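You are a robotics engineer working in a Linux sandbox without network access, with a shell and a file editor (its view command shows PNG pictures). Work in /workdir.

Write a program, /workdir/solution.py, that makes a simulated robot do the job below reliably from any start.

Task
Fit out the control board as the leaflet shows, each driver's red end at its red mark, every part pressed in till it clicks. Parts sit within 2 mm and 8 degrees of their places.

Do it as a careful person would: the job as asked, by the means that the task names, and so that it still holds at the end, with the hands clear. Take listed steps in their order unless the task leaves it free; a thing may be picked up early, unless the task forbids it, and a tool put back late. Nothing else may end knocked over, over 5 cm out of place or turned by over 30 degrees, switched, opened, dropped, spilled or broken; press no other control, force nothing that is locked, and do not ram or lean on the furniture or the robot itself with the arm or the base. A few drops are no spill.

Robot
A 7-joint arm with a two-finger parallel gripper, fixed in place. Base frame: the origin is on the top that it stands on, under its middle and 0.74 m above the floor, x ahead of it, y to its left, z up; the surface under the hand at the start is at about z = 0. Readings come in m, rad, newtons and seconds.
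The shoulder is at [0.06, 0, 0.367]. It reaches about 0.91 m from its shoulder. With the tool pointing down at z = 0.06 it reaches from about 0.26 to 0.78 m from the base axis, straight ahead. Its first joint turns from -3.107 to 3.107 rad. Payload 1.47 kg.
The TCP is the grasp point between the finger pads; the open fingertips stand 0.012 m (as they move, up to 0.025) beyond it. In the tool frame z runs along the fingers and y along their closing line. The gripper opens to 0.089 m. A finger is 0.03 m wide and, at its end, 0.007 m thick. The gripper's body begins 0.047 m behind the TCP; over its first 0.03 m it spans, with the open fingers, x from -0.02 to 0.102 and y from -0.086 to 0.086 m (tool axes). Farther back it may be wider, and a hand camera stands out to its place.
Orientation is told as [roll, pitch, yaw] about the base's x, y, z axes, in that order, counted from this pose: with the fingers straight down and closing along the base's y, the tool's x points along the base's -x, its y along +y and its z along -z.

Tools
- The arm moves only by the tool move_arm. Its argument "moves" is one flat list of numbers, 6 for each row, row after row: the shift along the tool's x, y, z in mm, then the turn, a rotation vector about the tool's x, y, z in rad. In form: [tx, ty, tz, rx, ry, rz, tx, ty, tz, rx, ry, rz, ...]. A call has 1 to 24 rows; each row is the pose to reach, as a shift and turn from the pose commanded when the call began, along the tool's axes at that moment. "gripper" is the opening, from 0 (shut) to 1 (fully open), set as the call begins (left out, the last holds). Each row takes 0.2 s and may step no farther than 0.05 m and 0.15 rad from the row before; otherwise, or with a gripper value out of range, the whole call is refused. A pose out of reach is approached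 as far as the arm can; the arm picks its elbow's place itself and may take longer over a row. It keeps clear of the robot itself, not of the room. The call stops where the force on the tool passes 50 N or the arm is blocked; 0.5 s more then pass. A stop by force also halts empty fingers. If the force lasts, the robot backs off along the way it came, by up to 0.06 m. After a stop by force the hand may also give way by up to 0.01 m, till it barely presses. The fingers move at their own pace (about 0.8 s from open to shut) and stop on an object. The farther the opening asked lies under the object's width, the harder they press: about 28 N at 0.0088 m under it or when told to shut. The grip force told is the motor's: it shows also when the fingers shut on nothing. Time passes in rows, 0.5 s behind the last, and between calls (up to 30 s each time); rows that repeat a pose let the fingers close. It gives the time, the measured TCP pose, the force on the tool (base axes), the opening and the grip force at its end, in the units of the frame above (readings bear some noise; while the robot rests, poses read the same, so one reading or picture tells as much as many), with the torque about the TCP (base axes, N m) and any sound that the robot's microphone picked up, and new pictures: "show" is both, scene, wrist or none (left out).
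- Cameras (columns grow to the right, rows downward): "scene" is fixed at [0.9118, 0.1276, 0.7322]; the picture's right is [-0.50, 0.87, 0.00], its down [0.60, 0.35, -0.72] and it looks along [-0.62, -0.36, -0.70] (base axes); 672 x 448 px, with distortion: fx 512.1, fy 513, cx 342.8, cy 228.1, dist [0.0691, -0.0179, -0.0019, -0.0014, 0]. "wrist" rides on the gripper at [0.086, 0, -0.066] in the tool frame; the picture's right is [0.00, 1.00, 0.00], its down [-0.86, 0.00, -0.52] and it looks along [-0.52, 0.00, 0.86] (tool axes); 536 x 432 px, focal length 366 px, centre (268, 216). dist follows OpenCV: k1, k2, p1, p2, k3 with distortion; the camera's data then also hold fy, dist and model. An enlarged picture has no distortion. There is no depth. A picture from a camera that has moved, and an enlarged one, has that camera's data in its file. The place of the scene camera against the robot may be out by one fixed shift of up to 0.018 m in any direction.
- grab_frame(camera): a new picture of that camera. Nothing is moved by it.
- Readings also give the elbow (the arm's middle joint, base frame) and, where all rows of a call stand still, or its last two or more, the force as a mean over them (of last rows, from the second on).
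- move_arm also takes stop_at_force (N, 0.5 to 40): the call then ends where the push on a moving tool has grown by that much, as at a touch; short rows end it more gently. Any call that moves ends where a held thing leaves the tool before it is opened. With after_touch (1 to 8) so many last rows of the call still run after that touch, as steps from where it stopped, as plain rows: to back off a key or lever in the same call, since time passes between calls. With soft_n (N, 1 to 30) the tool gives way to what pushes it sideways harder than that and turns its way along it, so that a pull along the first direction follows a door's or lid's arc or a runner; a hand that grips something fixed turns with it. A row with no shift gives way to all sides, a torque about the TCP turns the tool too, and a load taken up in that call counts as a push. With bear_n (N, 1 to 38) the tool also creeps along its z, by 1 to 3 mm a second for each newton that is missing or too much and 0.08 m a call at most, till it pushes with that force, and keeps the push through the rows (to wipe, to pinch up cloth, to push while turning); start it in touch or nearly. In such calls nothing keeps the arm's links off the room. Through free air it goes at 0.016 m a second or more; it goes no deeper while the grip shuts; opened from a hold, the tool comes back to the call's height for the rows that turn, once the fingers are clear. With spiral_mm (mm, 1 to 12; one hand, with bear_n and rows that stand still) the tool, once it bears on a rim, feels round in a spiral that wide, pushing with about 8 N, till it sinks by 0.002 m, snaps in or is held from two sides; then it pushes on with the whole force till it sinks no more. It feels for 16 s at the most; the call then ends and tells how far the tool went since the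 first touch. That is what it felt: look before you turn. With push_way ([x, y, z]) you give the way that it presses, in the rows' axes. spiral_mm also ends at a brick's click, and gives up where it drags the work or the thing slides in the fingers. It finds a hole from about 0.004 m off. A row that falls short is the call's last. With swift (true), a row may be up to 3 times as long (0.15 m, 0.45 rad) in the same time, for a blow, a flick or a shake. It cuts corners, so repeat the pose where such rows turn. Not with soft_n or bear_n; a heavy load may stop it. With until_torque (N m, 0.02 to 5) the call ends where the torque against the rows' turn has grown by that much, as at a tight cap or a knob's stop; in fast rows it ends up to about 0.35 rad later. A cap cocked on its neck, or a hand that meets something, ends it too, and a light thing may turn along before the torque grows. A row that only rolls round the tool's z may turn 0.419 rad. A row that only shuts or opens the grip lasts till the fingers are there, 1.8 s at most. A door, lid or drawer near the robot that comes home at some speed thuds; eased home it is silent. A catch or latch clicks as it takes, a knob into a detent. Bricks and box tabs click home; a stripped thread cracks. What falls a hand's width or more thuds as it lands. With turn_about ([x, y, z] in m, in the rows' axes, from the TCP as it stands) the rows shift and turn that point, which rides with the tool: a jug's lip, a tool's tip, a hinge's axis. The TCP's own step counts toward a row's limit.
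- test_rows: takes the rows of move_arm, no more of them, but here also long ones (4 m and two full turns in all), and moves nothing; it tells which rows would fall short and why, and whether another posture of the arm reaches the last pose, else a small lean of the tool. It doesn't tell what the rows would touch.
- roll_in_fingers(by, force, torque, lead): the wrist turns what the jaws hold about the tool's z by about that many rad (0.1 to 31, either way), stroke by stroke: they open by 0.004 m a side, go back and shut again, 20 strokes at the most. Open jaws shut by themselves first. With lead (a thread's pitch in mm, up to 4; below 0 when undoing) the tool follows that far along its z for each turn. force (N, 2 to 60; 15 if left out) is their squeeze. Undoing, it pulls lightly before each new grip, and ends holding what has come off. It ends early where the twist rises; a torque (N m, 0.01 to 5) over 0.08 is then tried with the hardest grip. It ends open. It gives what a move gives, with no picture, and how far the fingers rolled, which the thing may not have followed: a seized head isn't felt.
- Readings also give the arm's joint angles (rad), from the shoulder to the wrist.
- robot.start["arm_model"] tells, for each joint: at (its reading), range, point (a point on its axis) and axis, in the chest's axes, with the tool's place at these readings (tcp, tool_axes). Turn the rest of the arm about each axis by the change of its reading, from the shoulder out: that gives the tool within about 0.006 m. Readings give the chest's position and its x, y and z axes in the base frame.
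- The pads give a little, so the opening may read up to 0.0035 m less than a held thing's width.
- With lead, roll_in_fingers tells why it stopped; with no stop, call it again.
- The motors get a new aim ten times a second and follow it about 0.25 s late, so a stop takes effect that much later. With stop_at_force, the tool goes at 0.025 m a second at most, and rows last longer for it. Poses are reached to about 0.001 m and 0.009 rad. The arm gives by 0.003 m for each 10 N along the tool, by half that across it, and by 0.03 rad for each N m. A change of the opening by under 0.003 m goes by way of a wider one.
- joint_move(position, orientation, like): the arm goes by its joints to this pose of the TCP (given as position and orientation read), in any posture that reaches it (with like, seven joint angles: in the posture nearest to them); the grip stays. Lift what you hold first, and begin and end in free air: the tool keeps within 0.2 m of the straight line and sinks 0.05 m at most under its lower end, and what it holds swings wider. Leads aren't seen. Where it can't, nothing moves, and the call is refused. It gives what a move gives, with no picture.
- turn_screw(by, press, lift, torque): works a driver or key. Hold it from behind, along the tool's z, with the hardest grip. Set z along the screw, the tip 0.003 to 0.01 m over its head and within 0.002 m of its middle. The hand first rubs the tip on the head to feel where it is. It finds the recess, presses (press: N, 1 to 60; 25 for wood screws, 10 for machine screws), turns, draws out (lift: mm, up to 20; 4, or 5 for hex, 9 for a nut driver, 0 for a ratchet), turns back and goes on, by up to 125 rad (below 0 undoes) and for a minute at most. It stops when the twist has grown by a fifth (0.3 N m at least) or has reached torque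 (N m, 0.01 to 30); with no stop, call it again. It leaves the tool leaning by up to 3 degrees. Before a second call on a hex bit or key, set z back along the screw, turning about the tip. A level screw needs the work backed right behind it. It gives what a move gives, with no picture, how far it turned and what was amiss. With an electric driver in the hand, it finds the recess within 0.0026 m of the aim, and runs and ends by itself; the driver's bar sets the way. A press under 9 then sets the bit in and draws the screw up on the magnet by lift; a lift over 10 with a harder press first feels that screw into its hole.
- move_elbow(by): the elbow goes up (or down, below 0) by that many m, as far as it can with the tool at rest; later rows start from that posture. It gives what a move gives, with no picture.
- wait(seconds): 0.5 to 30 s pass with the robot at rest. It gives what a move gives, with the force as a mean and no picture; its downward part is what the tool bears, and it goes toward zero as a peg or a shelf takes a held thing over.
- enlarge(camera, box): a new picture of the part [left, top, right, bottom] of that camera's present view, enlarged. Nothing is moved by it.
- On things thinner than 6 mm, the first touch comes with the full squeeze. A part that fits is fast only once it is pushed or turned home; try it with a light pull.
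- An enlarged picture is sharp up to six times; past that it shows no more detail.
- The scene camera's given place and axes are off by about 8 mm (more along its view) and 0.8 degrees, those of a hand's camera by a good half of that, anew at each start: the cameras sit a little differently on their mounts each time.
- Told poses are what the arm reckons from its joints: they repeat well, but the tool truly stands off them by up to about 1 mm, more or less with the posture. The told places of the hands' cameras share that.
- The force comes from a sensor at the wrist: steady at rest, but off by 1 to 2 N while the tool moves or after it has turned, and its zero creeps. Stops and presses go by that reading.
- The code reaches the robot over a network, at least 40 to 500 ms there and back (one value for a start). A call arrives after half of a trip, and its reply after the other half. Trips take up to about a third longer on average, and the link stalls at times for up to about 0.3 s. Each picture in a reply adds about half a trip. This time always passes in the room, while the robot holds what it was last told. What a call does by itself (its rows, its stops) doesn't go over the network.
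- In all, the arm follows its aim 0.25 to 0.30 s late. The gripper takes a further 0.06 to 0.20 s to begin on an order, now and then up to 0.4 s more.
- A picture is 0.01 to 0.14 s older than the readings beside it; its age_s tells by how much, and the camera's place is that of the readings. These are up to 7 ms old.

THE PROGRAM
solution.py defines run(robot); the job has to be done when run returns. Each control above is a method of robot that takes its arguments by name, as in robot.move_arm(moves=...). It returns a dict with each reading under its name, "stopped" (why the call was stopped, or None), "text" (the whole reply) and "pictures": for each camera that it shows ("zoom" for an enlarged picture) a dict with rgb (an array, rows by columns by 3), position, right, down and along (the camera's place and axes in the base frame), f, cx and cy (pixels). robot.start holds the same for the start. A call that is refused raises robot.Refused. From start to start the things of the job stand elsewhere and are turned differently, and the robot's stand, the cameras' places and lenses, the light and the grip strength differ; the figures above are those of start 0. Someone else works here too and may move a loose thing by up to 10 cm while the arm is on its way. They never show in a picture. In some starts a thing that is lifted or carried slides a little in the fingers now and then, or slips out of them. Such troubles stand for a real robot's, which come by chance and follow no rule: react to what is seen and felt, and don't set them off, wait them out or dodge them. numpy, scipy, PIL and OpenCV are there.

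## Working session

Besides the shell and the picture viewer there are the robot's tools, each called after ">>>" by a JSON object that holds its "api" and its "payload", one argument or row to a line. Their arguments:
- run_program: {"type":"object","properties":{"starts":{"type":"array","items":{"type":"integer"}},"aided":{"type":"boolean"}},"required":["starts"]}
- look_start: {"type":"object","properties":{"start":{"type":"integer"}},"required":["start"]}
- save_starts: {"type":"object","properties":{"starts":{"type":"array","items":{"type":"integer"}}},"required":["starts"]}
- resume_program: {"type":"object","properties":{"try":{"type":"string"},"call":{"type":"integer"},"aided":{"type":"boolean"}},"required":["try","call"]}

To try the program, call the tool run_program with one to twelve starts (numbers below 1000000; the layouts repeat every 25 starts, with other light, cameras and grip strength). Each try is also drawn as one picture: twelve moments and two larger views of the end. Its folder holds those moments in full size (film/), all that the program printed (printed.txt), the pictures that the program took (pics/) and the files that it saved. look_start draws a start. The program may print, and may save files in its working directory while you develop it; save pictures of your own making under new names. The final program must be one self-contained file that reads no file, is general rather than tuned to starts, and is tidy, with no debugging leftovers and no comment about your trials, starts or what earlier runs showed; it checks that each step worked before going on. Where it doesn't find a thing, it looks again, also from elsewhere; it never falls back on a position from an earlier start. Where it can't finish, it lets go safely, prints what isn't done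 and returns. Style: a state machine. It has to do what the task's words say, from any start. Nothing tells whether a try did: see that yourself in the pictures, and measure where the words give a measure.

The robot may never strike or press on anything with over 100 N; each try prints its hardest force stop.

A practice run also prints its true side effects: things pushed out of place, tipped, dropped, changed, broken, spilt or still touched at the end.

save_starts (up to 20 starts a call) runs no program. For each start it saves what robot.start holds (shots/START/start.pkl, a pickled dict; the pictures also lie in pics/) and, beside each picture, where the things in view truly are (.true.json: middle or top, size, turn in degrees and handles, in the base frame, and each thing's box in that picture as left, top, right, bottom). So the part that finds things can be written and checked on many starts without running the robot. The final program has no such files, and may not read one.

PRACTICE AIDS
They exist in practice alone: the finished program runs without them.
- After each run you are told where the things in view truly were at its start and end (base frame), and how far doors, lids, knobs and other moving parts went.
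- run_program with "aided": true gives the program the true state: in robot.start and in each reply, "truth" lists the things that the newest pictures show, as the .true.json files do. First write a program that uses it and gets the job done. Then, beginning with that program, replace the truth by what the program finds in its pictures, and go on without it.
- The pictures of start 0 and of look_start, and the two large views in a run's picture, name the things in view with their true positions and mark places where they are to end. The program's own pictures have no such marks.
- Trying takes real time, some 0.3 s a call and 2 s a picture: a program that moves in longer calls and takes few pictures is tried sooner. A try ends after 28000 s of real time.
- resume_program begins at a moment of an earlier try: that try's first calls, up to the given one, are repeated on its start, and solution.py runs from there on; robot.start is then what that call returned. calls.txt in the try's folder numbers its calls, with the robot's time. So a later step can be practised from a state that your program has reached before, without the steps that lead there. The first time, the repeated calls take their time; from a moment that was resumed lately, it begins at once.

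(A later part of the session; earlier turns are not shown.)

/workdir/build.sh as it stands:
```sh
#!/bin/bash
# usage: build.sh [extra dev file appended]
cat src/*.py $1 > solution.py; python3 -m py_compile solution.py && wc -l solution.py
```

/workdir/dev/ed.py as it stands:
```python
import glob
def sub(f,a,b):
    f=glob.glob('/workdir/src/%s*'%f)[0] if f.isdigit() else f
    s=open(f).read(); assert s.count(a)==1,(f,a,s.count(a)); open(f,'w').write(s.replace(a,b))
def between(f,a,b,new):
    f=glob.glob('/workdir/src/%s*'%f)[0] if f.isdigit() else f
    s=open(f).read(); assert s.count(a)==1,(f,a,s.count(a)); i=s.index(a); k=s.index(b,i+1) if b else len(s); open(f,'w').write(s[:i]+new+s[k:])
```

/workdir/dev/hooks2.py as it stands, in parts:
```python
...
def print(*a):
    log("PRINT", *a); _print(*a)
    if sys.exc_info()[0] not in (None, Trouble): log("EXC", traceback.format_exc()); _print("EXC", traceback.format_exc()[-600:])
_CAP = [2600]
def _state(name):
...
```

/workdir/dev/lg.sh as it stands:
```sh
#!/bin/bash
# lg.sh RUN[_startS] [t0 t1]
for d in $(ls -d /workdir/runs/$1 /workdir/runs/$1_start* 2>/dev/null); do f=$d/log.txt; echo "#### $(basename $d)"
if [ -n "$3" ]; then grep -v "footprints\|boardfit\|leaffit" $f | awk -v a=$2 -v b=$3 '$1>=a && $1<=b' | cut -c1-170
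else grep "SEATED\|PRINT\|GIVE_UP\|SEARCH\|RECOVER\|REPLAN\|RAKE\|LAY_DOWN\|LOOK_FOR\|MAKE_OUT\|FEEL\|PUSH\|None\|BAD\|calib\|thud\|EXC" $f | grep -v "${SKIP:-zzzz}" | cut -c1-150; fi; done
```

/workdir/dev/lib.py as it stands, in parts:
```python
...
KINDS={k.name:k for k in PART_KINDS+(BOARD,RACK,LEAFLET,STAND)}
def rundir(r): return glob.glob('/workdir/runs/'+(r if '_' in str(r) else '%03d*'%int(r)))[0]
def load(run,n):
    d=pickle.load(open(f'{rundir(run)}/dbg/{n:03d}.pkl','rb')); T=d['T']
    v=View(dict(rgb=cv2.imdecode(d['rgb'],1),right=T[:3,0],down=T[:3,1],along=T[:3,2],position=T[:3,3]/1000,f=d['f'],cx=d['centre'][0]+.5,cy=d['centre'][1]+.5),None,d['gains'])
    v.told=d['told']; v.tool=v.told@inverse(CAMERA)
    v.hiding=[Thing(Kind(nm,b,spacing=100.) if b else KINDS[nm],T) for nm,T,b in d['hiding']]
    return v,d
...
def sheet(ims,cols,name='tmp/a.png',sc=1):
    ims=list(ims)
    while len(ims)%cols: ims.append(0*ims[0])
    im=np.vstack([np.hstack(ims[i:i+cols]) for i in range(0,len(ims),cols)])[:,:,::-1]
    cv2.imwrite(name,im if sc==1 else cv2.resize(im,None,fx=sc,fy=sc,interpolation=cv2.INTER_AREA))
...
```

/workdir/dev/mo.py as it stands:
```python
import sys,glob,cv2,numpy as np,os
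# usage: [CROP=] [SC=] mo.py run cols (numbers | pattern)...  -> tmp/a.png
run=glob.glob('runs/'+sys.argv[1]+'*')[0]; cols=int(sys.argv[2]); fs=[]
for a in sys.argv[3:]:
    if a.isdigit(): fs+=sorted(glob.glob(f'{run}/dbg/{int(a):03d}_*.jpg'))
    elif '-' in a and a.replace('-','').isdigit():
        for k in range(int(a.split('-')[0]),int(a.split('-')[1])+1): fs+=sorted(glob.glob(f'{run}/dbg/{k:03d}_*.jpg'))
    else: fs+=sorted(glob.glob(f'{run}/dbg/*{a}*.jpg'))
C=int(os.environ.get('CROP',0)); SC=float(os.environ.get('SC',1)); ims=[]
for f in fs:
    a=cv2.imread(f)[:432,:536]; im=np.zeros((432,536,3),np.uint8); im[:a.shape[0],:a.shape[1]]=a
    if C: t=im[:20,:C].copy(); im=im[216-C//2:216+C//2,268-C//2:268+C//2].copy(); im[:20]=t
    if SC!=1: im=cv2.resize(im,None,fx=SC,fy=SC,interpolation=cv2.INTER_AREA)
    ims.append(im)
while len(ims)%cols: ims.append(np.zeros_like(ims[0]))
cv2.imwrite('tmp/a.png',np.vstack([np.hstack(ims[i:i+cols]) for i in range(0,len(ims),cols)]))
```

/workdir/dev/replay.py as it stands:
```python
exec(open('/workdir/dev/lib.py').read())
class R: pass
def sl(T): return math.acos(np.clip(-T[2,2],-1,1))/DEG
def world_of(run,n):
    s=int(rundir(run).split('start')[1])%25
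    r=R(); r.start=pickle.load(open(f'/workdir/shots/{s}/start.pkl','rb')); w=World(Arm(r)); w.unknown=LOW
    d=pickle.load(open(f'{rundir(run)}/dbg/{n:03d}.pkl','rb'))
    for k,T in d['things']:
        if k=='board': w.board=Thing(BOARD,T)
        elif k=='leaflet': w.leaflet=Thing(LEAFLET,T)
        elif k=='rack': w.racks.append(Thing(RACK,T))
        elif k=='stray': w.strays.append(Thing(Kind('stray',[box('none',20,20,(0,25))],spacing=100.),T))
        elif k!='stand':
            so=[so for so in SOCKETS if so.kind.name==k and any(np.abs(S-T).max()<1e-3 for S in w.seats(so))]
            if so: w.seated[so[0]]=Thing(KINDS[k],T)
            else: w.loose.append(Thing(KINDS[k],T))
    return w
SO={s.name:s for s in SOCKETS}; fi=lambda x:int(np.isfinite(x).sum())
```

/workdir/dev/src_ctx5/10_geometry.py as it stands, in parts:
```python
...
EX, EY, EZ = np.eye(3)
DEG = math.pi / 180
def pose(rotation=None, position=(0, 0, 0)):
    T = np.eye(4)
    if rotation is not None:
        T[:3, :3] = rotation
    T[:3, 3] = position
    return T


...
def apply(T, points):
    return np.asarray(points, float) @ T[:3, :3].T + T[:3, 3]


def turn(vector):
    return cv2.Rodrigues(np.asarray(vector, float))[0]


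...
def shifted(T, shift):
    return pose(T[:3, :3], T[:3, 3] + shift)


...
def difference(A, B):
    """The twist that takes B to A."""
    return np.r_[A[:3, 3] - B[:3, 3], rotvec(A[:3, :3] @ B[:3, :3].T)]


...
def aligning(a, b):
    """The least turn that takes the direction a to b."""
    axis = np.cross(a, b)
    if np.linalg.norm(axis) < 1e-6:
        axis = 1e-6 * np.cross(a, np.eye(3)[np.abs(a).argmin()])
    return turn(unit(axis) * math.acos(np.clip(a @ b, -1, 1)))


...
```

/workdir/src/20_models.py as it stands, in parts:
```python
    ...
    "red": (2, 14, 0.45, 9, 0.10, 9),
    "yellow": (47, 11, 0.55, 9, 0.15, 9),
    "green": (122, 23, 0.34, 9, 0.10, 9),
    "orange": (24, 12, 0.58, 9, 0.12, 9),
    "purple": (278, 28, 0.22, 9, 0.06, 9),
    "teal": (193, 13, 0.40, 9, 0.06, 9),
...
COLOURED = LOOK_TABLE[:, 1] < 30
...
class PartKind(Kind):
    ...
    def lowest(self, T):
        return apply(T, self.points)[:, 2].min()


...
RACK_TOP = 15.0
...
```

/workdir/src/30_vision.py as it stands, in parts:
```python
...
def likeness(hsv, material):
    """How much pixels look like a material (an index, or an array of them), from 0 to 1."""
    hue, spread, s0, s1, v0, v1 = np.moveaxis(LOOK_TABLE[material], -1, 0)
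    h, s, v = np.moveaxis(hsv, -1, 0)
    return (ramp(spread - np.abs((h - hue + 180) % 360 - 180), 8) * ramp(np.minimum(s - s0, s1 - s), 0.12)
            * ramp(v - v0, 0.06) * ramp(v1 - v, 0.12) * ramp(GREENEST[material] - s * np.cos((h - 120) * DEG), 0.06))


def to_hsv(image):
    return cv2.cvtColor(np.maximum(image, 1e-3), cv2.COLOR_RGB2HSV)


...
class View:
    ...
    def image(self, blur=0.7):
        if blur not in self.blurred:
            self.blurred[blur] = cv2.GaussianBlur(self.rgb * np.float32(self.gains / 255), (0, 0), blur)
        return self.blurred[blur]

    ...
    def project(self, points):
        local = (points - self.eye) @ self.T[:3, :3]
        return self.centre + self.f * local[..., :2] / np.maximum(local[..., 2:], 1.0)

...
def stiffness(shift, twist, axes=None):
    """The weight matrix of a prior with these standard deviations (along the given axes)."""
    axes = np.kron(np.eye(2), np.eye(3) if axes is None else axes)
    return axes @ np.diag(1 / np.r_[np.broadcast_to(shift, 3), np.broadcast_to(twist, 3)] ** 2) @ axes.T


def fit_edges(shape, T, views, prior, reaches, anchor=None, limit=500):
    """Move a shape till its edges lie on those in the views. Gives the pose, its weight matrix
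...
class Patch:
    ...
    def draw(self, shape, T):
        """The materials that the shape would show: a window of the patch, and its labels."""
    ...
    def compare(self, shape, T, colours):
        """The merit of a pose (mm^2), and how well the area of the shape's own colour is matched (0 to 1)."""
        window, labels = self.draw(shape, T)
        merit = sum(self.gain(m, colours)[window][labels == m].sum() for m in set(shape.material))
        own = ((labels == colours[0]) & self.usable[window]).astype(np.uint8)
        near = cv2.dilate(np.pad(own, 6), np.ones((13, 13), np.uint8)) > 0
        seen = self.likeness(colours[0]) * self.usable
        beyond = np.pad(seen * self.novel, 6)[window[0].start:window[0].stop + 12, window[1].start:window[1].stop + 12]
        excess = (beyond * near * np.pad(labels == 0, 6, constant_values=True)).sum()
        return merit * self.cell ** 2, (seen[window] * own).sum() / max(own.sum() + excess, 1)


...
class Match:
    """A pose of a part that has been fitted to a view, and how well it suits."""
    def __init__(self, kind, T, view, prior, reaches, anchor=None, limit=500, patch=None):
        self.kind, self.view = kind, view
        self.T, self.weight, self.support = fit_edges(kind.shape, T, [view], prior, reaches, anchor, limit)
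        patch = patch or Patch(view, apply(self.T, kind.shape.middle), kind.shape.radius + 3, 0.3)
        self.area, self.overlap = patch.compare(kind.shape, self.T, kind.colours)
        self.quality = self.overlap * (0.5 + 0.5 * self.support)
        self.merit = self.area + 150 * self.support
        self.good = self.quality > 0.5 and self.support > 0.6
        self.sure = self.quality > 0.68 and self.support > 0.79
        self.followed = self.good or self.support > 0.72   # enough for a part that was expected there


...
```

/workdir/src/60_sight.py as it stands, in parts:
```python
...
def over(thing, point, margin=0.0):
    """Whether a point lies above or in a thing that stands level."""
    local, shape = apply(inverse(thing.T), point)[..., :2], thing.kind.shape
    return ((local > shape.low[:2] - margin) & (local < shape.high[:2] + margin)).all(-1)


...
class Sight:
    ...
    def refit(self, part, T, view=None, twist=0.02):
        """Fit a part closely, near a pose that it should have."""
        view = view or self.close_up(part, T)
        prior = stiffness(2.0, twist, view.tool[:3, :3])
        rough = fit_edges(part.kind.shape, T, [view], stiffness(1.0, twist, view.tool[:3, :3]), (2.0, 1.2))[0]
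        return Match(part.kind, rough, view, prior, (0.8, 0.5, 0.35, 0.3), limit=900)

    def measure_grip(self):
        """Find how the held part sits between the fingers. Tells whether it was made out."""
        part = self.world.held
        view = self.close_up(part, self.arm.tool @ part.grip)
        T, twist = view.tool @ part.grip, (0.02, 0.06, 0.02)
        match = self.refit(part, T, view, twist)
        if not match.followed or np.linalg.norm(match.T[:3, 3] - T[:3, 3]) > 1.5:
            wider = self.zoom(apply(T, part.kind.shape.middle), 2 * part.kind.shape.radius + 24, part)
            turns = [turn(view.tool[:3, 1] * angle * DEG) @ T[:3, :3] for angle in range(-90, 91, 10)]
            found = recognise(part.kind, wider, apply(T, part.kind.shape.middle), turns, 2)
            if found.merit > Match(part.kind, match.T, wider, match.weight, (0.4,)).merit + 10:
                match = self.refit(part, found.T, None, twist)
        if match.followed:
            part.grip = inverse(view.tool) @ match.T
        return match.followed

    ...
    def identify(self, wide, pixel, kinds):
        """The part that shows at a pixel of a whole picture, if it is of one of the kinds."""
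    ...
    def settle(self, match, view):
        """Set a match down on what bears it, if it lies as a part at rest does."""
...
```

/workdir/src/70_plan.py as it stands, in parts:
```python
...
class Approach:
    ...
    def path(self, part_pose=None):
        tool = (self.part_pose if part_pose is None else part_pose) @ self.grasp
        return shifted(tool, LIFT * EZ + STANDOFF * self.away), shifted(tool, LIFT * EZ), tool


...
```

```bash
cd /workdir; export OMP_NUM_THREADS=1 OPENBLAS_NUM_THREADS=1; cat > tmp/e.py <<'E'
exec(open('/workdir/dev/ed.py').read())
sub('20','"yellow": (47, 11, 0.55, 9, 0.15, 9)','"yellow": (47, 11, 0.47, 9, 0.10, 9)')
sub('20','"orange": (24, 12, 0.58, 9, 0.12, 9)','"orange": (24, 12, 0.50, 9, 0.12, 9)')
sub('60','if not match.followed or np.linalg.norm(match.T[:3, 3] - T[:3, 3]) > 1.5:','if match.support < 0.8 or np.linalg.norm(match.T[:3, 3] - T[:3, 3]) > 1.5:')
sub('60','''            if found.merit > Match(part.kind, match.T, wider, match.weight, (0.4,)).merit + 10:
                match = self.refit(part, found.T, None, twist)
''','''            other = self.refit(part, found.T, None, twist)
            if other.support + 0.3 * other.quality > match.support + 0.3 * match.quality + 0.05:
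                match = other
''')
E
python3 tmp/e.py; dev/lg.sh 019_start12 20 400 | grep "id \|scan\|== [A-Z]*CH\|SEATED\|INSPECT" | cut -c1-160 | head -70
```

```text
   55   #3 id extruder driver mid [256.2  23.1  20.4] yaw 122 tilt 0 q 0.70 s 0.67 (free 0.71 0.69 low 7.5) rest d 463 26.2s
   67   #4 id yellow fuse mid [ 495.9 -137.9   15.7] yaw -124 tilt 99 q 0.89 s 0.87 (free 0.89 0.87 low 11.5) FREE d 410 11.0s
   70   #5 id red fuse mid [ 463.5 -238.8    2.2] yaw -90 tilt 87 q 0.93 s 0.89 (free 0.93 0.89 low -0.3) rest d 396 3.4s
   72   #6 id axis driver mid [222.2 -48.9  11.5] yaw 165 tilt 0 q 0.90 s 0.88 (free 0.91 0.90 low -0.9) rest d 440 2.4s
   73 #7 scan: loose 4 racks 2 strays 0
   83   #8 id STRAY axis driver mid [137.1 223.9   4.1] yaw -110 tilt 104 q 0.52 s 0.30 (free 0.52 0.30 low -6.7) FREE d 452 6.5s
   86   #9 id narrow plug mid [531.3  26.3  10. ] yaw 96 tilt 0 q 0.90 s 0.90 (free 0.92 0.93 low -2.0) rest d 420 3.5s
   90   #10 id extruder driver mid [267.9 262.7  11.5] yaw -50 tilt 0 q 0.85 s 0.86 (free 0.85 0.85 low -0.5) rest d 420 4.2s
   93   #11 id stick mid [422.5  85.8  26.9] yaw -41 tilt 0 q 0.69 s 0.77 (free 0.73 0.88 low 8.6) rest d 373 2.3s
   94   #12 id axis driver mid [229.4  67.5  20.4] yaw -58 tilt 0 q 0.67 s 0.80 (free 0.69 0.81 low 7.2) rest d 383 1.3s
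   95   #13 id axis driver mid [384.9  47.2  11.5] yaw -107 tilt 0 q 0.77 s 0.84 (free 0.75 0.79 low -0.9) rest d 378 1.3s
  103   #14 id STRAY extruder driver mid [229.8 357.1   1.9] yaw -61 tilt 82 q 0.32 s 0.23 (free 0.32 0.23 low -11.0) FREE d 479 7.3s
  103 #15 scan: loose 9 racks 3 strays 3
  111   #16 id wide plug mid [ 802.5 -174.     9.9] yaw 106 tilt 0 q 0.87 s 0.84 (free 0.92 0.91 low -2.9) rest d 414 1.8s
  114   #17 id narrow plug mid [631.5 -81.5   9.9] yaw -84 tilt 0 q 0.88 s 0.86 (free 0.89 0.87 low -1.3) rest d 336 2.8s
  114 #18 scan: loose 11 racks 4 strays 3
  117 #19 scan: loose 11 racks 4 strays 3
  122   #20 id relay mid [578.2  -3.9  11.5] yaw -10 tilt 0 q 0.88 s 0.92 (free 0.88 0.89 low -1.8) rest d 416 2.8s
  122 #21 scan: loose 12 racks 4 strays 3
  128   #22 id STRAY axis driver mid [139.  224.1  11.5] yaw 178 tilt 0 q 0.47 s 0.15 (free 0.46 0.16 low -4.6) rest d 484 3.0s
  128 #23 scan: loose 12 racks 4 strays 3
  138   #24 id STRAY relay mid [201.7 361.7   6.6] yaw 104 tilt 90 q 0.45 s 0.13 (free 0.44 0.13 low 5.0) rest d 456 7.4s
  139 #25 scan: loose 12 racks 4 strays 3
  144 #26 scan: loose 12 racks 4 strays 3
  144 == INSPECT X t100
  148   #27 id stick mid [423.1  85.1  26.8] yaw -41 tilt 0 q 0.52 s 0.80 (free 0.53 0.82 low 4.1) rest d 148 1.2s
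  149   #28 id axis driver mid [385.4  46.5  11.4] yaw -107 tilt 0 q 0.88 s 0.89 (free 0.89 0.91 low -1.0) rest d 175 1.4s
  149 #29 scan: loose 12 racks 4 strays 3
  151 == REACH X t103
  182 SEATED X pokes 0 carries 1 [0.13 0.41 0.50 | 0.0 0.1 -0.2] True
  182 == INSPECT Y t136
  186   #39 id axis driver mid [223.  -48.9  11.4] yaw 165 tilt 0 q 0.80 s 0.87 (free 0.83 0.88 low -0.7) rest d 174 1.1s
  186 #40 scan: loose 11 racks 4 strays 3
  187 == REACH Y t140
  219 SEATED Y pokes 0 carries 1 [-0.33 0.36 1.19 | -0.1 0.2 0.1] True
  219 == INSPECT Z t172
  233   #50 id STRAY extruder driver mid [256.8  22.7  18.2] yaw 123 tilt 1 q 0.62 s 0.57 (free 0.62 0.57 low 6.5) FREE d 177 10.1s
  238   #51 id axis driver mid [230.2  67.5  20.2] yaw -58 tilt 0 q 0.80 s 0.73 (free 0.82 0.75 low 7.9) rest d 174 4.6s
  238 #52 scan: loose 9 racks 4 strays 4
  239 == REACH Z t178
  242 == INSPECT Z t193
  254   #53 id extruder driver mid [257.9  23.8  20.4] yaw 123 tilt 0 q 0.63 s 0.69 (free 0.63 0.61 low 4.0) rest d 175 9.6s
  261   #54 id axis driver mid [230.1  67.4  20.3] yaw -58 tilt 0 q 0.79 s 0.72 (free 0.81 0.74 low 8.0) rest d 174 6.6s
  261 #55 scan: loose 10 racks 4 strays 3
  261 == REACH Z t196
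  291 SEATED Z pokes 0 carries 1 [-0.11 0.18 0.13 | 0.2 0.0 0.1] True
  291 == INSPECT E0 t236
  296   #65 id extruder driver mid [268.6 262.9  11.4] yaw -50 tilt 0 q 0.85 s 0.86 (free 0.86 0.89 low -0.8) rest d 175 2.4s
  296 #66 scan: loose 9 racks 4 strays 3
  297 == REACH E0 t240
  329 SEATED E0 pokes 0 carries 1 [-0.40 0.03 0.58 | -0.1 -0.1 0.0] True
  329 == INSPECT E1 t274
  344   #76 id STRAY extruder driver mid [257.7  23.1  20.3] yaw 122 tilt 0 q 0.68 s 0.59 (free 0.71 0.64 low 7.8) rest d 175 11.4s
  344 #77 scan: loose 7 racks 4 strays 4
  367   #78 id STRAY extruder driver mid [257.3  23.   20.3] yaw 122 tilt 0 q 0.60 s 0.58 (free 0.62 0.62 low 7.6) rest d 234 16.1s
  367 #79 scan: loose 7 racks 4 strays 4
  383   #80 id STRAY extruder driver mid [255.3  19.   13.1] yaw 120 tilt 12 q 0.51 s 0.43 (free 0.51 0.43 low -0.3) FREE d 183 8.7s
  383 #81 scan: loose 7 racks 4 strays 4
  383 == SEARCH E1 t310
```

```bash
cd /workdir; dev/lg.sh 019_start12 238 243 | cut -c1-150; dev/lg.sh 019_start12 383 440 | grep "id \|refit\|==" | cut -c1-160;  python3 dev/mo.py 019_start12 3 50 51 76 78 80 27
```

```text
#### 019_start12
  238   #51 id axis driver mid [230.2  67.5  20.2] yaw -58 tilt 0 q 0.80 s 0.73 (free 0.82 0.75 low 7.9) rest d 174 4.6s
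  238 #52 scan: loose 9 racks 4 strays 4
  239   plan axis driver w13.9 slant 8>8 final True to [471. -52.  19.] grip [ 1.4 -1.6 31.4] 0.7s
  239 == REACH Z t178
  241    swing False [-0.15 -0.31  0.71  3.15  0.98  0.4   0.6 ] got [ 0.41 -0.09 -0.02  2.95 -0.02  0.54  0.  ] F [ 0.1 -0.2 -0.4]
  241    swing False [-0.15 -0.31  0.71  3.15  0.98  0.4   0.6 ] got [ 0.13 -0.2   0.34  3.05  0.48  0.47  0.31] F [ 0.4 -0.1 -0.1]
  242    swing False [-0.15 -0.31  0.71  3.15  0.98  0.4   0.6 ] got [ 0.01 -0.25  0.5   3.1   0.72  0.43  0.47] F [ 0.3  0.1 -0.2]
  242 == INSPECT Z t193
  383   #80 id STRAY extruder driver mid [255.3  19.   13.1] yaw 120 tilt 12 q 0.51 s 0.43 (free 0.51 0.43 low -0.3) FREE d 183 8.7s
  383 == SEARCH E1 t310
  406   #82 id extruder driver mid [257.1  24.1  20.4] yaw 122 tilt 0 q 0.67 s 0.68 (free 0.69 0.70 low 7.5) rest d 404 17.1s
  406 == INSPECT E1 t322
  431   #84 id extruder driver mid [257.7  23.9  20.3] yaw 121 tilt 0 q 0.77 s 0.67 (free 0.79 0.69 low 7.7) rest d 174 16.2s
  432 == REACH E1 t340
  440   refit #86 q 0.92 s 0.89 [-0.99 -0.28 -0.62 | 0.3 0.1 1.0]
```

View /workdir/tmp/a.png

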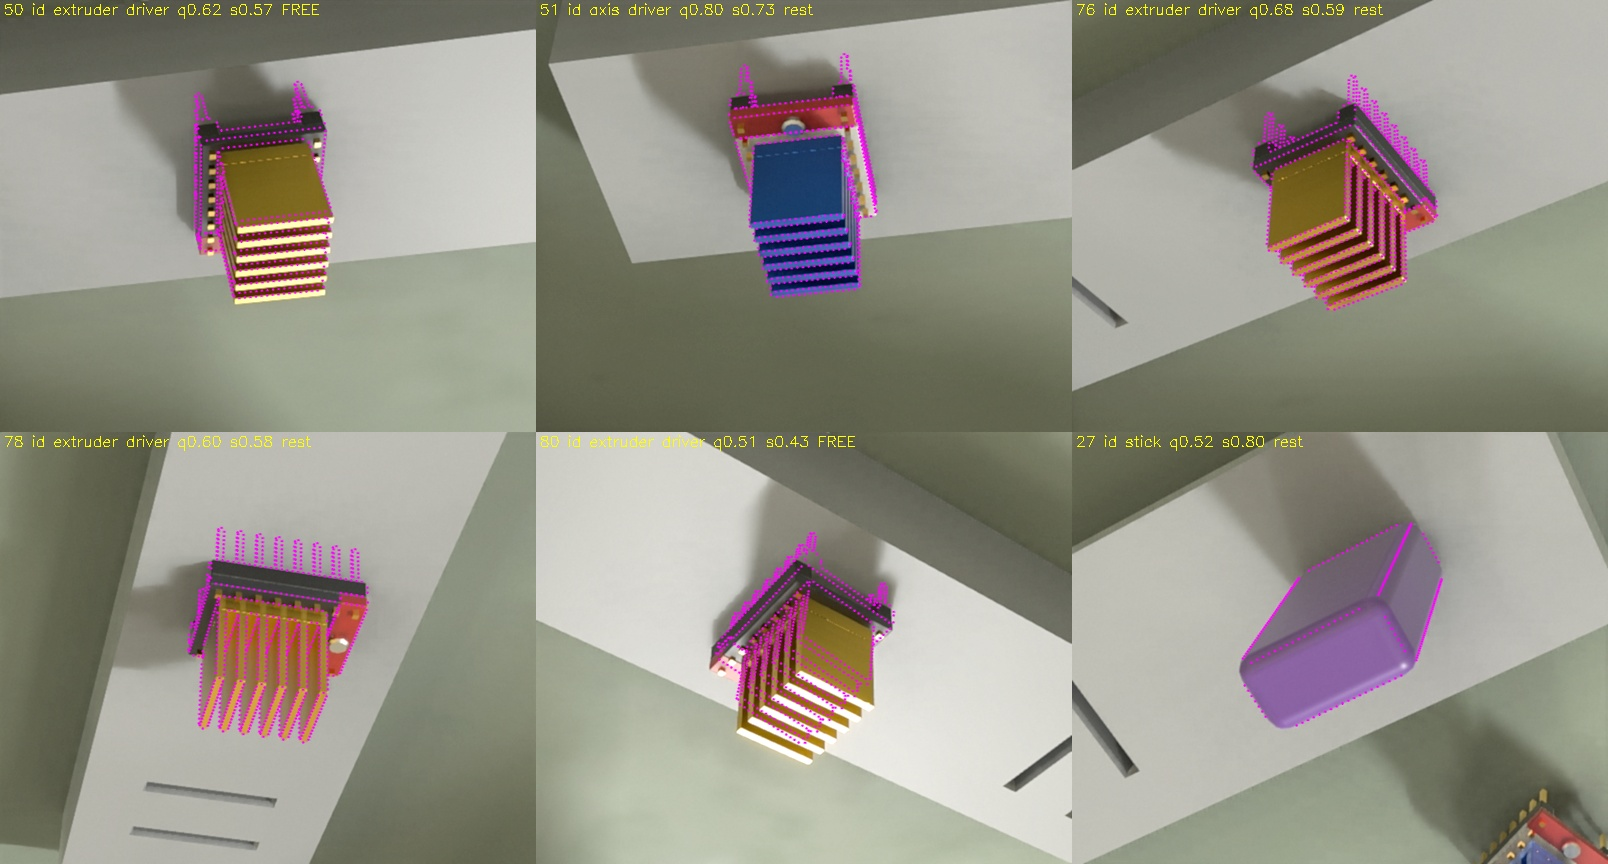

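```bash
cd /workdir; export OMP_NUM_THREADS=1 OPENBLAS_NUM_THREADS=1; cat > tmp/e.py <<'E'
exec(open('/workdir/dev/ed.py').read())
between('60','    def settle(','    def update_racks','''    def settle(self, match, view):
        """Set a match down on what bears it, if it lies as a part at rest does."""
        kind, racks, view, settled = match.kind, self.world.racks, copy.copy(view), []
        view.hiding = view.hiding + racks
        prior = stiffness((1.5, 1.5, 0.25), (0.004, 0.004, 0.1))
        for seen in [match.T @ twin for twin in kind.twins[:1 if match.sure else None]]:
            middle = apply(seen, kind.shape.middle)
            rest = max((T for T, _ in kind.rests), key=lambda T: T[2, :3] @ seen[2, :3])
            R = seen[:3, :3] @ aligning(rest[2, :3], seen[2, :3])
            T, ray = pose(R, middle - R @ kind.shape.middle), middle - view.eye
            levels = [] if any(over(rack, middle, -3) for rack in racks) else [0.0]
            if any(over(rack, middle, 4) for rack in racks):
                levels += [RACK_TOP] + [RACK_TOP - kind.foot] * bool(rest[2, 2] > 0.99)
            doubt = 1 if match.sure else 2
            for drop in kind.lowest(T) - np.array(levels):
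                if abs(drop) < doubt * (3.5 + 0.025 * np.linalg.norm(ray)) and rest[2, :3] @ seen[2, :3] > math.cos(doubt * 9 * DEG):
                    rough = fit_edges(kind.outline, shifted(T, -drop * ray / ray[2]), [view], prior, (2.5, 1.2)[:2 * doubt - 2])[0]
                    settled.append(Match(kind, rough, view, prior, (0.8, 0.5, 0.35)))
        level = max(settled, key=lambda m: m.merit, default=match)
        return level if level.quality > match.quality - 0.05 and level.support > match.support - 0.12 else match

''')
E
python3 tmp/e.py; cat > dev/idtest.py <<'E'
exec(open('/workdir/dev/replay.py').read())
# re-run identification on logged dumps: idtest.py run [numbers]
run=sys.argv[1]; ns=[int(a) for a in sys.argv[2:]] or sorted(int(os.path.basename(f)[:3]) for f in glob.glob(rundir(run)+'/dbg/*_id.jpg'))
scans=sorted(int(os.path.basename(f)[:3]) for f in glob.glob(rundir(run)+'/dbg/*_scan.jpg'))
ims=[]
for n in ns:
    view,d=load(run,n); kinds=[KINDS[k] for k in d['kinds']]; t=time.time()
    w=world_of(run,min(s for s in scans if s>n)); S=Sight.__new__(Sight); S.world=w; S.zoom=lambda *a:view
    old=Match(KINDS[d['kind']],d['pose'],view,stiffness(1.5,.1),(.5,.35))
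    got=[]; _s=Sight.settle; S.settle=lambda m,v:(got.append((m,_s(S,m,v))),got[-1][1])[1]
    part=S.identify(view,view.project(d['middle']),kinds); best=got[-1][1]; deep=len(got)>1
    dd=np.linalg.norm(apply(best.T,best.kind.shape.middle)-apply(old.T,old.kind.shape.middle))
    if deep or dd>3 or best.kind is not old.kind or len(sys.argv)>2 or not part:
        print(n,old.kind.name,'q%.2f s%.2f'%(old.quality,old.support),'->',best.kind.name if part else 'STRAY','q%.2f s%.2f'%(best.quality,best.support),'moved %.1f'%dd,'turned %.0f'%(np.linalg.norm(difference(best.T,old.T)[3:])/DEG),'deep' if deep else '','rest' if best is not got[-1][0] else 'FREE','d %.0f'%np.linalg.norm(best.T[:3,3]-view.eye),'%.1fs'%(time.time()-t),flush=True)
        ims.append(draw(view,[(best.kind.shape,best.T)],text='%d %s s%.2f'%(n,best.kind.name,best.support)))
if ims: sheet(ims[:12],4,'tmp/a.png',0.75)
E
(python3 dev/idtest.py 019_start12 3 11 12 27 50 51 53 54 76 78 80 82 84;python3 dev/idtest.py 019_start8 ) > tmp/o1.txt 2>&1 & (python3 dev/idtest.py 019_start21; python3 dev/idtest.py 019_start11)  > tmp/o2.txt 2>&1; wait; cat tmp/o1.txt tmp/o2.txt
```

```text
3 extruder driver q0.71 s0.69 -> extruder driver q0.84 s0.86 moved 0.3 turned 1  rest d 463 2.8s
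11 stick q0.69 s0.76 -> stick q0.69 s0.77 moved 0.3 turned 180  rest d 373 0.6s
12 axis driver q0.69 s0.81 -> axis driver q0.68 s0.82 moved 0.6 turned 0  rest d 383 0.8s
27 stick q0.53 s0.82 -> stick q0.52 s0.80 moved 0.6 turned 0  rest d 148 0.8s
50 extruder driver q0.62 s0.57 -> STRAY q0.61 s0.53 moved 3.6 turned 1 deep rest d 174 12.7s
51 axis driver q0.82 s0.75 -> axis driver q0.84 s0.81 moved 0.8 turned 0  rest d 174 1.0s
53 extruder driver q0.65 s0.73 -> STRAY q0.61 s0.53 moved 2.1 turned 1 deep rest d 174 12.0s
54 axis driver q0.81 s0.74 -> axis driver q0.84 s0.81 moved 0.8 turned 0  rest d 174 1.2s
76 extruder driver q0.71 s0.64 -> extruder driver q0.86 s0.83 moved 0.9 turned 1  rest d 175 2.1s
78 extruder driver q0.61 s0.61 -> extruder driver q0.77 s0.83 moved 1.2 turned 0  rest d 234 2.5s
80 extruder driver q0.50 s0.43 -> STRAY q0.59 s0.51 moved 10.5 turned 12 deep rest d 172 10.5s
82 extruder driver q0.68 s0.69 -> extruder driver q0.84 s0.89 moved 0.7 turned 0  rest d 404 1.9s
84 extruder driver q0.80 s0.70 -> extruder driver q0.84 s0.76 moved 0.8 turned 0  rest d 174 1.8s
16 relay q0.49 s0.32 -> STRAY q0.43 s0.20 moved 5.2 turned 167 deep rest d 473 6.7s
17 wide plug q0.52 s0.41 -> STRAY q0.52 s0.43 moved 28.7 turned 80 deep FREE d 461 6.0s
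18 axis driver q0.45 s0.21 -> STRAY q0.38 s0.24 moved 13.4 turned 118 deep rest d 466 2.1s
20 extruder driver q0.32 s0.18 -> STRAY q0.31 s0.19 moved 0.4 turned 3 deep FREE d 482 6.6s
26 axis driver q0.47 s0.16 -> STRAY q0.46 s0.16 moved 5.5 turned 21 deep FREE d 394 2.1s
14 relay q0.48 s0.22 -> STRAY q0.46 s0.21 moved 0.7 turned 1 deep FREE d 459 9.8s
15 axis driver q0.46 s0.12 -> STRAY q0.45 s0.12 moved 0.1 turned 1 deep FREE d 411 3.5s
23 relay q0.46 s0.20 -> STRAY q0.45 s0.22 moved 0.1 turned 0 deep FREE d 417 9.9s
9 relay q0.50 s0.23 -> STRAY q0.49 s0.24 moved 5.5 turned 11 deep FREE d 471 6.9s
15 extruder driver q0.32 s0.35 -> STRAY q0.32 s0.31 moved 3.6 turned 37 deep FREE d 461 9.5s
23 axis driver q0.52 s0.26 -> STRAY q0.55 s0.27 moved 2.1 turned 1 deep rest d 502 2.0s
59 relay q0.57 s0.33 -> STRAY q0.60 s0.37 moved 23.5 turned 170 deep rest d 213 8.4s
72 wide plug q0.88 s0.81 -> STRAY q0.73 s0.99 moved 4.7 turned 159 deep FREE d 132 2.7s
```

```bash
cd /workdir; export OMP_NUM_THREADS=1 OPENBLAS_NUM_THREADS=1; python3 dev/idtest.py 019_start12 50 53 80; cp tmp/a.png tmp/b.png; python3 dev/idtest.py 019_start11 72 59; python3 - <<'E'
import cv2,numpy as np
a=cv2.imread('/workdir/tmp/a.png');b=cv2.imread('/workdir/tmp/b.png');cv2.imwrite('/workdir/tmp/a.png',np.vstack([b,a]))
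E
grep "#72 " runs/019_start11/log.txt; python3 - <<'E'
exec(open('/workdir/dev/lib.py').read())
v,d=load('019_start12',50); h=to_hsv(v.image(0.7))
for y in range(205,305,4): print(y,v.rgb[y,280],h[y,280].round(2))
E
```

```text
50 extruder driver q0.62 s0.57 -> STRAY q0.61 s0.53 moved 3.6 turned 1 deep rest d 174 12.0s
53 extruder driver q0.65 s0.73 -> STRAY q0.61 s0.53 moved 2.1 turned 1 deep rest d 174 12.5s
80 extruder driver q0.50 s0.43 -> STRAY q0.59 s0.51 moved 10.5 turned 12 deep rest d 172 9.2s
72 wide plug q0.88 s0.81 -> STRAY q0.73 s0.99 moved 4.7 turned 159 deep FREE d 132 2.6s
59 relay q0.57 s0.33 -> STRAY q0.60 s0.37 moved 23.5 turned 170 deep rest d 213 8.5s
  282   #72 id STRAY wide plug mid [ 313.5 -122.1    9.2] yaw 12 tilt 107 q 0.87 s 0.81 (free 0.87 0.81 low -6.9) FREE d 129 3.7s
205 [81 66 13] [44.6   0.84  0.38]
209 [82 66 13] [44.52  0.85  0.38]
213 [83 68 14] [44.47  0.84  0.39]
217 [85 67 13] [43.47  0.85  0.4 ]
221 [90 68  3] [43.4   0.86  0.48]
225 [249 244 151] [51.5   0.42  1.17]
229 [134 122  59] [46.34  0.56  0.63]
233 [45 20  1] [25.23  0.99  0.21]
237 [138 124  55] [45.82  0.59  0.65]
241 [247 241 145] [51.2   0.43  1.16]
245 [48 25  0] [33.55  0.87  0.3 ]
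249 [42 17  0] [24.    0.99  0.2 ]
253 [232 223 136] [49.41  0.46  1.03]
257 [227 222 139] [50.84  0.43  0.99]
261 [51 23  0] [26.32  1.    0.24]
265 [70 49  2] [39.26  0.81  0.39]
269 [245 241 143] [52.42  0.43  1.15]
273 [57 39  2] [39.03  0.76  0.35]
277 [52 24  0] [26.95  0.99  0.24]
281 [234 224 146] [48.31  0.41  1.04]
285 [226 223 148] [51.87  0.39  0.99]
289 [47 21  0] [26.39  1.    0.22]
293 [107  83  24] [39.9   0.71  0.53]
297 [247 240 142] [50.93  0.44  1.15]
301 [116 118  92] [55.64  0.25  0.56]
```

View /workdir/tmp/a.png

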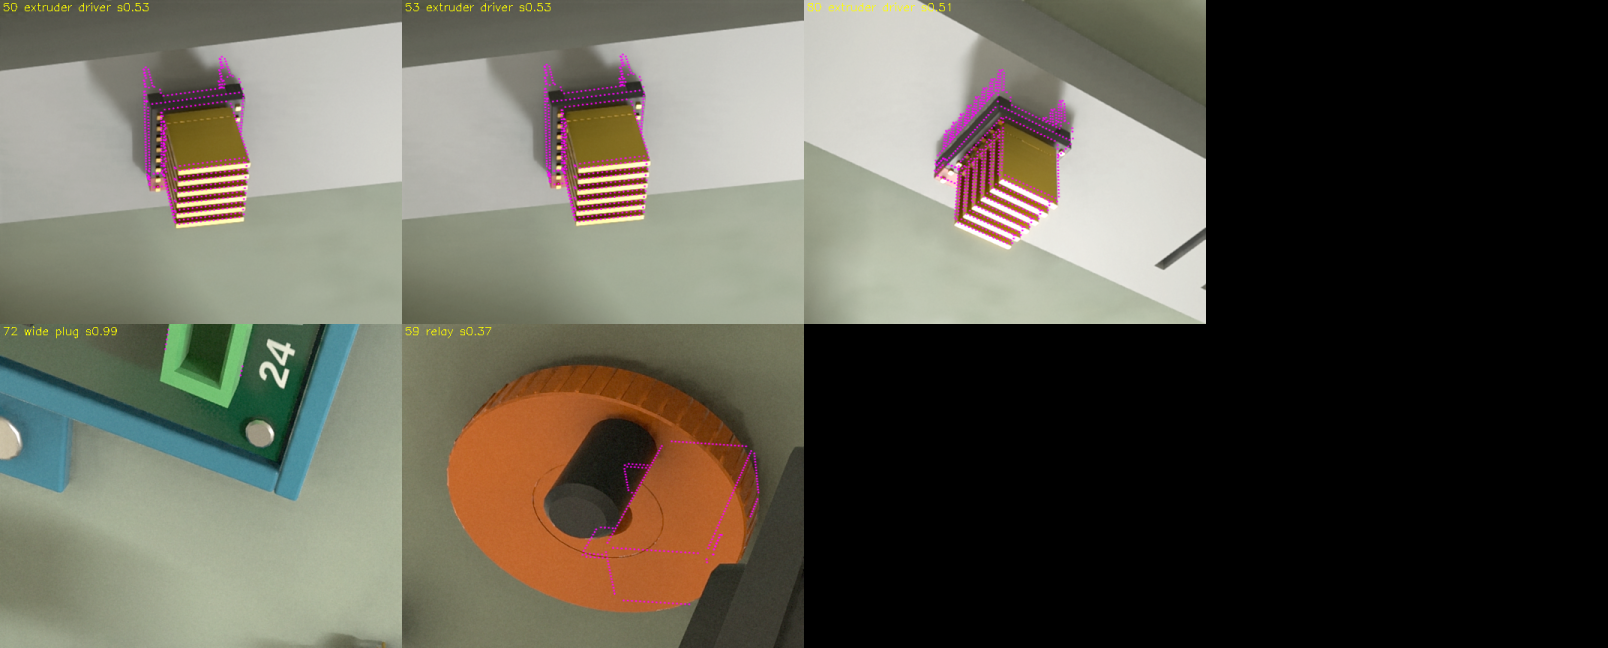

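```bash
cd /workdir; export OMP_NUM_THREADS=1 OPENBLAS_NUM_THREADS=1; cat > tmp/e.py <<'E'
exec(open('/workdir/dev/ed.py').read())
sub('30','''    h, s, v = np.moveaxis(hsv, -1, 0)
''','''    h, s, v = np.moveaxis(hsv, -1, 0)
    s = s + COLOURED[material] * np.clip(v - 0.85, 0, 0.17)   # glare washes colours out
''')
sub('30','max(own.sum() + excess, 1)','max(own.sum() + excess, 50 / self.cell ** 2)')
sub('60','''        level = max(settled, key=lambda m: m.merit, default=match)
''','''        level = max(settled, key=lambda m: m.merit, default=match)
        if settled and not level.sure:
            beside = [shifted(level.T, turn(EZ * angle) @ EX) for angle in np.arange(6) * math.pi / 3]
            level = max([level] + [Match(kind, T, view, prior, (0.6, 0.5, 0.35)) for T in beside], key=lambda m: m.merit)
''')
E
python3 tmp/e.py; python3 dev/idtest.py 019_start12 50 53 80 11 12 27 84 82 3 & python3 dev/idtest.py 019_start11 72 59; python3 dev/idtest.py 018_start3 20 29 82 94 172 13; wait
```

```text
50 extruder driver q0.69 s0.57 -> extruder driver q0.81 s0.76 moved 2.6 turned 1  rest d 175 2.4s
53 extruder driver q0.77 s0.73 -> extruder driver q0.81 s0.76 moved 0.9 turned 0  rest d 175 2.0s
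80 extruder driver q0.50 s0.43 -> extruder driver q0.65 s0.78 moved 9.4 turned 12  rest d 174 2.0s
11 stick q0.69 s0.76 -> stick q0.72 s0.84 moved 0.4 turned 179  rest d 373 0.8s
12 axis driver q0.69 s0.81 -> axis driver q0.68 s0.82 moved 0.6 turned 0  rest d 383 0.7s
72 wide plug q0.07 s0.81 -> STRAY q0.05 s1.00 moved 4.9 turned 159 deep FREE d 132 8.9s
27 stick q0.53 s0.82 -> stick q0.53 s0.81 moved 0.5 turned 0  rest d 148 1.3s
84 extruder driver q0.80 s0.71 -> extruder driver q0.85 s0.77 moved 0.8 turned 0  rest d 174 2.6s
82 extruder driver q0.69 s0.69 -> extruder driver q0.85 s0.89 moved 0.7 turned 0  rest d 404 2.0s
3 extruder driver q0.71 s0.69 -> extruder driver q0.84 s0.86 moved 0.3 turned 1  rest d 463 2.1s
59 relay q0.57 s0.33 -> STRAY q0.60 s0.37 moved 23.5 turned 170 deep rest d 213 9.6s
20 extruder driver q0.62 s0.63 -> extruder driver q0.61 s0.86 moved 2.8 turned 13  rest d 319 1.2s
29 stick q0.74 s0.71 -> stick q0.78 s0.79 moved 1.1 turned 179  rest d 194 0.6s
82 yellow fuse q0.83 s0.71 -> yellow fuse q0.86 s0.77 moved 1.9 turned 177 deep FREE d 201 7.5s
94 yellow fuse q0.90 s0.87 -> yellow fuse q0.90 s0.88 moved 0.0 turned 0 deep FREE d 176 2.3s
172 relay q0.88 s0.91 -> relay q0.85 s0.85 moved 1.0 turned 0  rest d 183 1.3s
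13 red fuse q0.82 s0.75 -> red fuse q0.89 s0.91 moved 0.5 turned 179  rest d 458 1.6s
```

```bash
cd /workdir; export OMP_NUM_THREADS=1 OPENBLAS_NUM_THREADS=1; cat > tmp/e.py <<'E'
exec(open('/workdir/dev/ed.py').read())
sub('20','"purple": (278, 28, 0.22, 9, 0.06, 9)','"purple": (288, 40, 0.18, 9, 0.06, 9)')
sub('30','self.good = self.quality > 0.5 and self.support > 0.6','self.good = self.support > 0.6 and self.quality + self.support > 1.15')
E
python3 tmp/e.py; python3 dev/idtest.py 019_start12 11 27;  python3 dev/idtest.py 017_start15 5 298; sed -i 's/_CAP = \[2600\]/_CAP = [3600]/' dev/hooks2.py; ./build.sh "dev/hooks.py dev/hooks2.py"
```

```text
2312 solution.py
Traceback (most recent call last):
  File "/workdir/dev/idtest.py", line 9, in <module>
    old=Match(KINDS[d['kind']],d['pose'],view,stiffness(1.5,.1),(.5,.35))
  File "/workdir/src/30_vision.py", line 317, in __init__
    self.area, self.overlap = patch.compare(kind.shape, self.T, kind.colours)
                              ~~~~~~~~~~~~~^^^^^^^^^^^^^^^^^^^^^^^^^^^^^^^^^^
  File "/workdir/src/30_vision.py", line 257, in compare
    merit = sum(self.gain(m, colours)[window][labels == m].sum() for m in set(shape.material))
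  File "/workdir/src/30_vision.py", line 257, in <genexpr>
    merit = sum(self.gain(m, colours)[window][labels == m].sum() for m in set(shape.material))
                ~~~~~~~~~^^^^^^^^^^^^
  File "/workdir/src/30_vision.py", line 234, in gain
    claimed = np.max([self.likeness(c) for c in colours], axis=0)
    return _wrapreduction(a, np.maximum, 'max', axis, None, out,
                          keepdims=keepdims, initial=initial, where=where)
    return ufunc.reduce(obj, axis, dtype, out, **passkwargs)
           ~~~~~~~~~~~~^^^^^^^^^^^^^^^^^^^^^^^^^^^^^^^^^^^^^
ValueError: zero-size array to reduction operation maximum which has no identity
Traceback (most recent call last):
  File "/workdir/dev/idtest.py", line 9, in <module>
    old=Match(KINDS[d['kind']],d['pose'],view,stiffness(1.5,.1),(.5,.35))
  File "/workdir/src/30_vision.py", line 317, in __init__
    self.area, self.overlap = patch.compare(kind.shape, self.T, kind.colours)
                              ~~~~~~~~~~~~~^^^^^^^^^^^^^^^^^^^^^^^^^^^^^^^^^^
  File "/workdir/src/30_vision.py", line 257, in compare
    merit = sum(self.gain(m, colours)[window][labels == m].sum() for m in set(shape.material))
  File "/workdir/src/30_vision.py", line 257, in <genexpr>
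    merit = sum(self.gain(m, colours)[window][labels == m].sum() for m in set(shape.material))
                ~~~~~~~~~^^^^^^^^^^^^
  File "/workdir/src/30_vision.py", line 234, in gain
    claimed = np.max([self.likeness(c) for c in colours], axis=0)
ValueError: zero-size array to reduction operation maximum which has no identity
```

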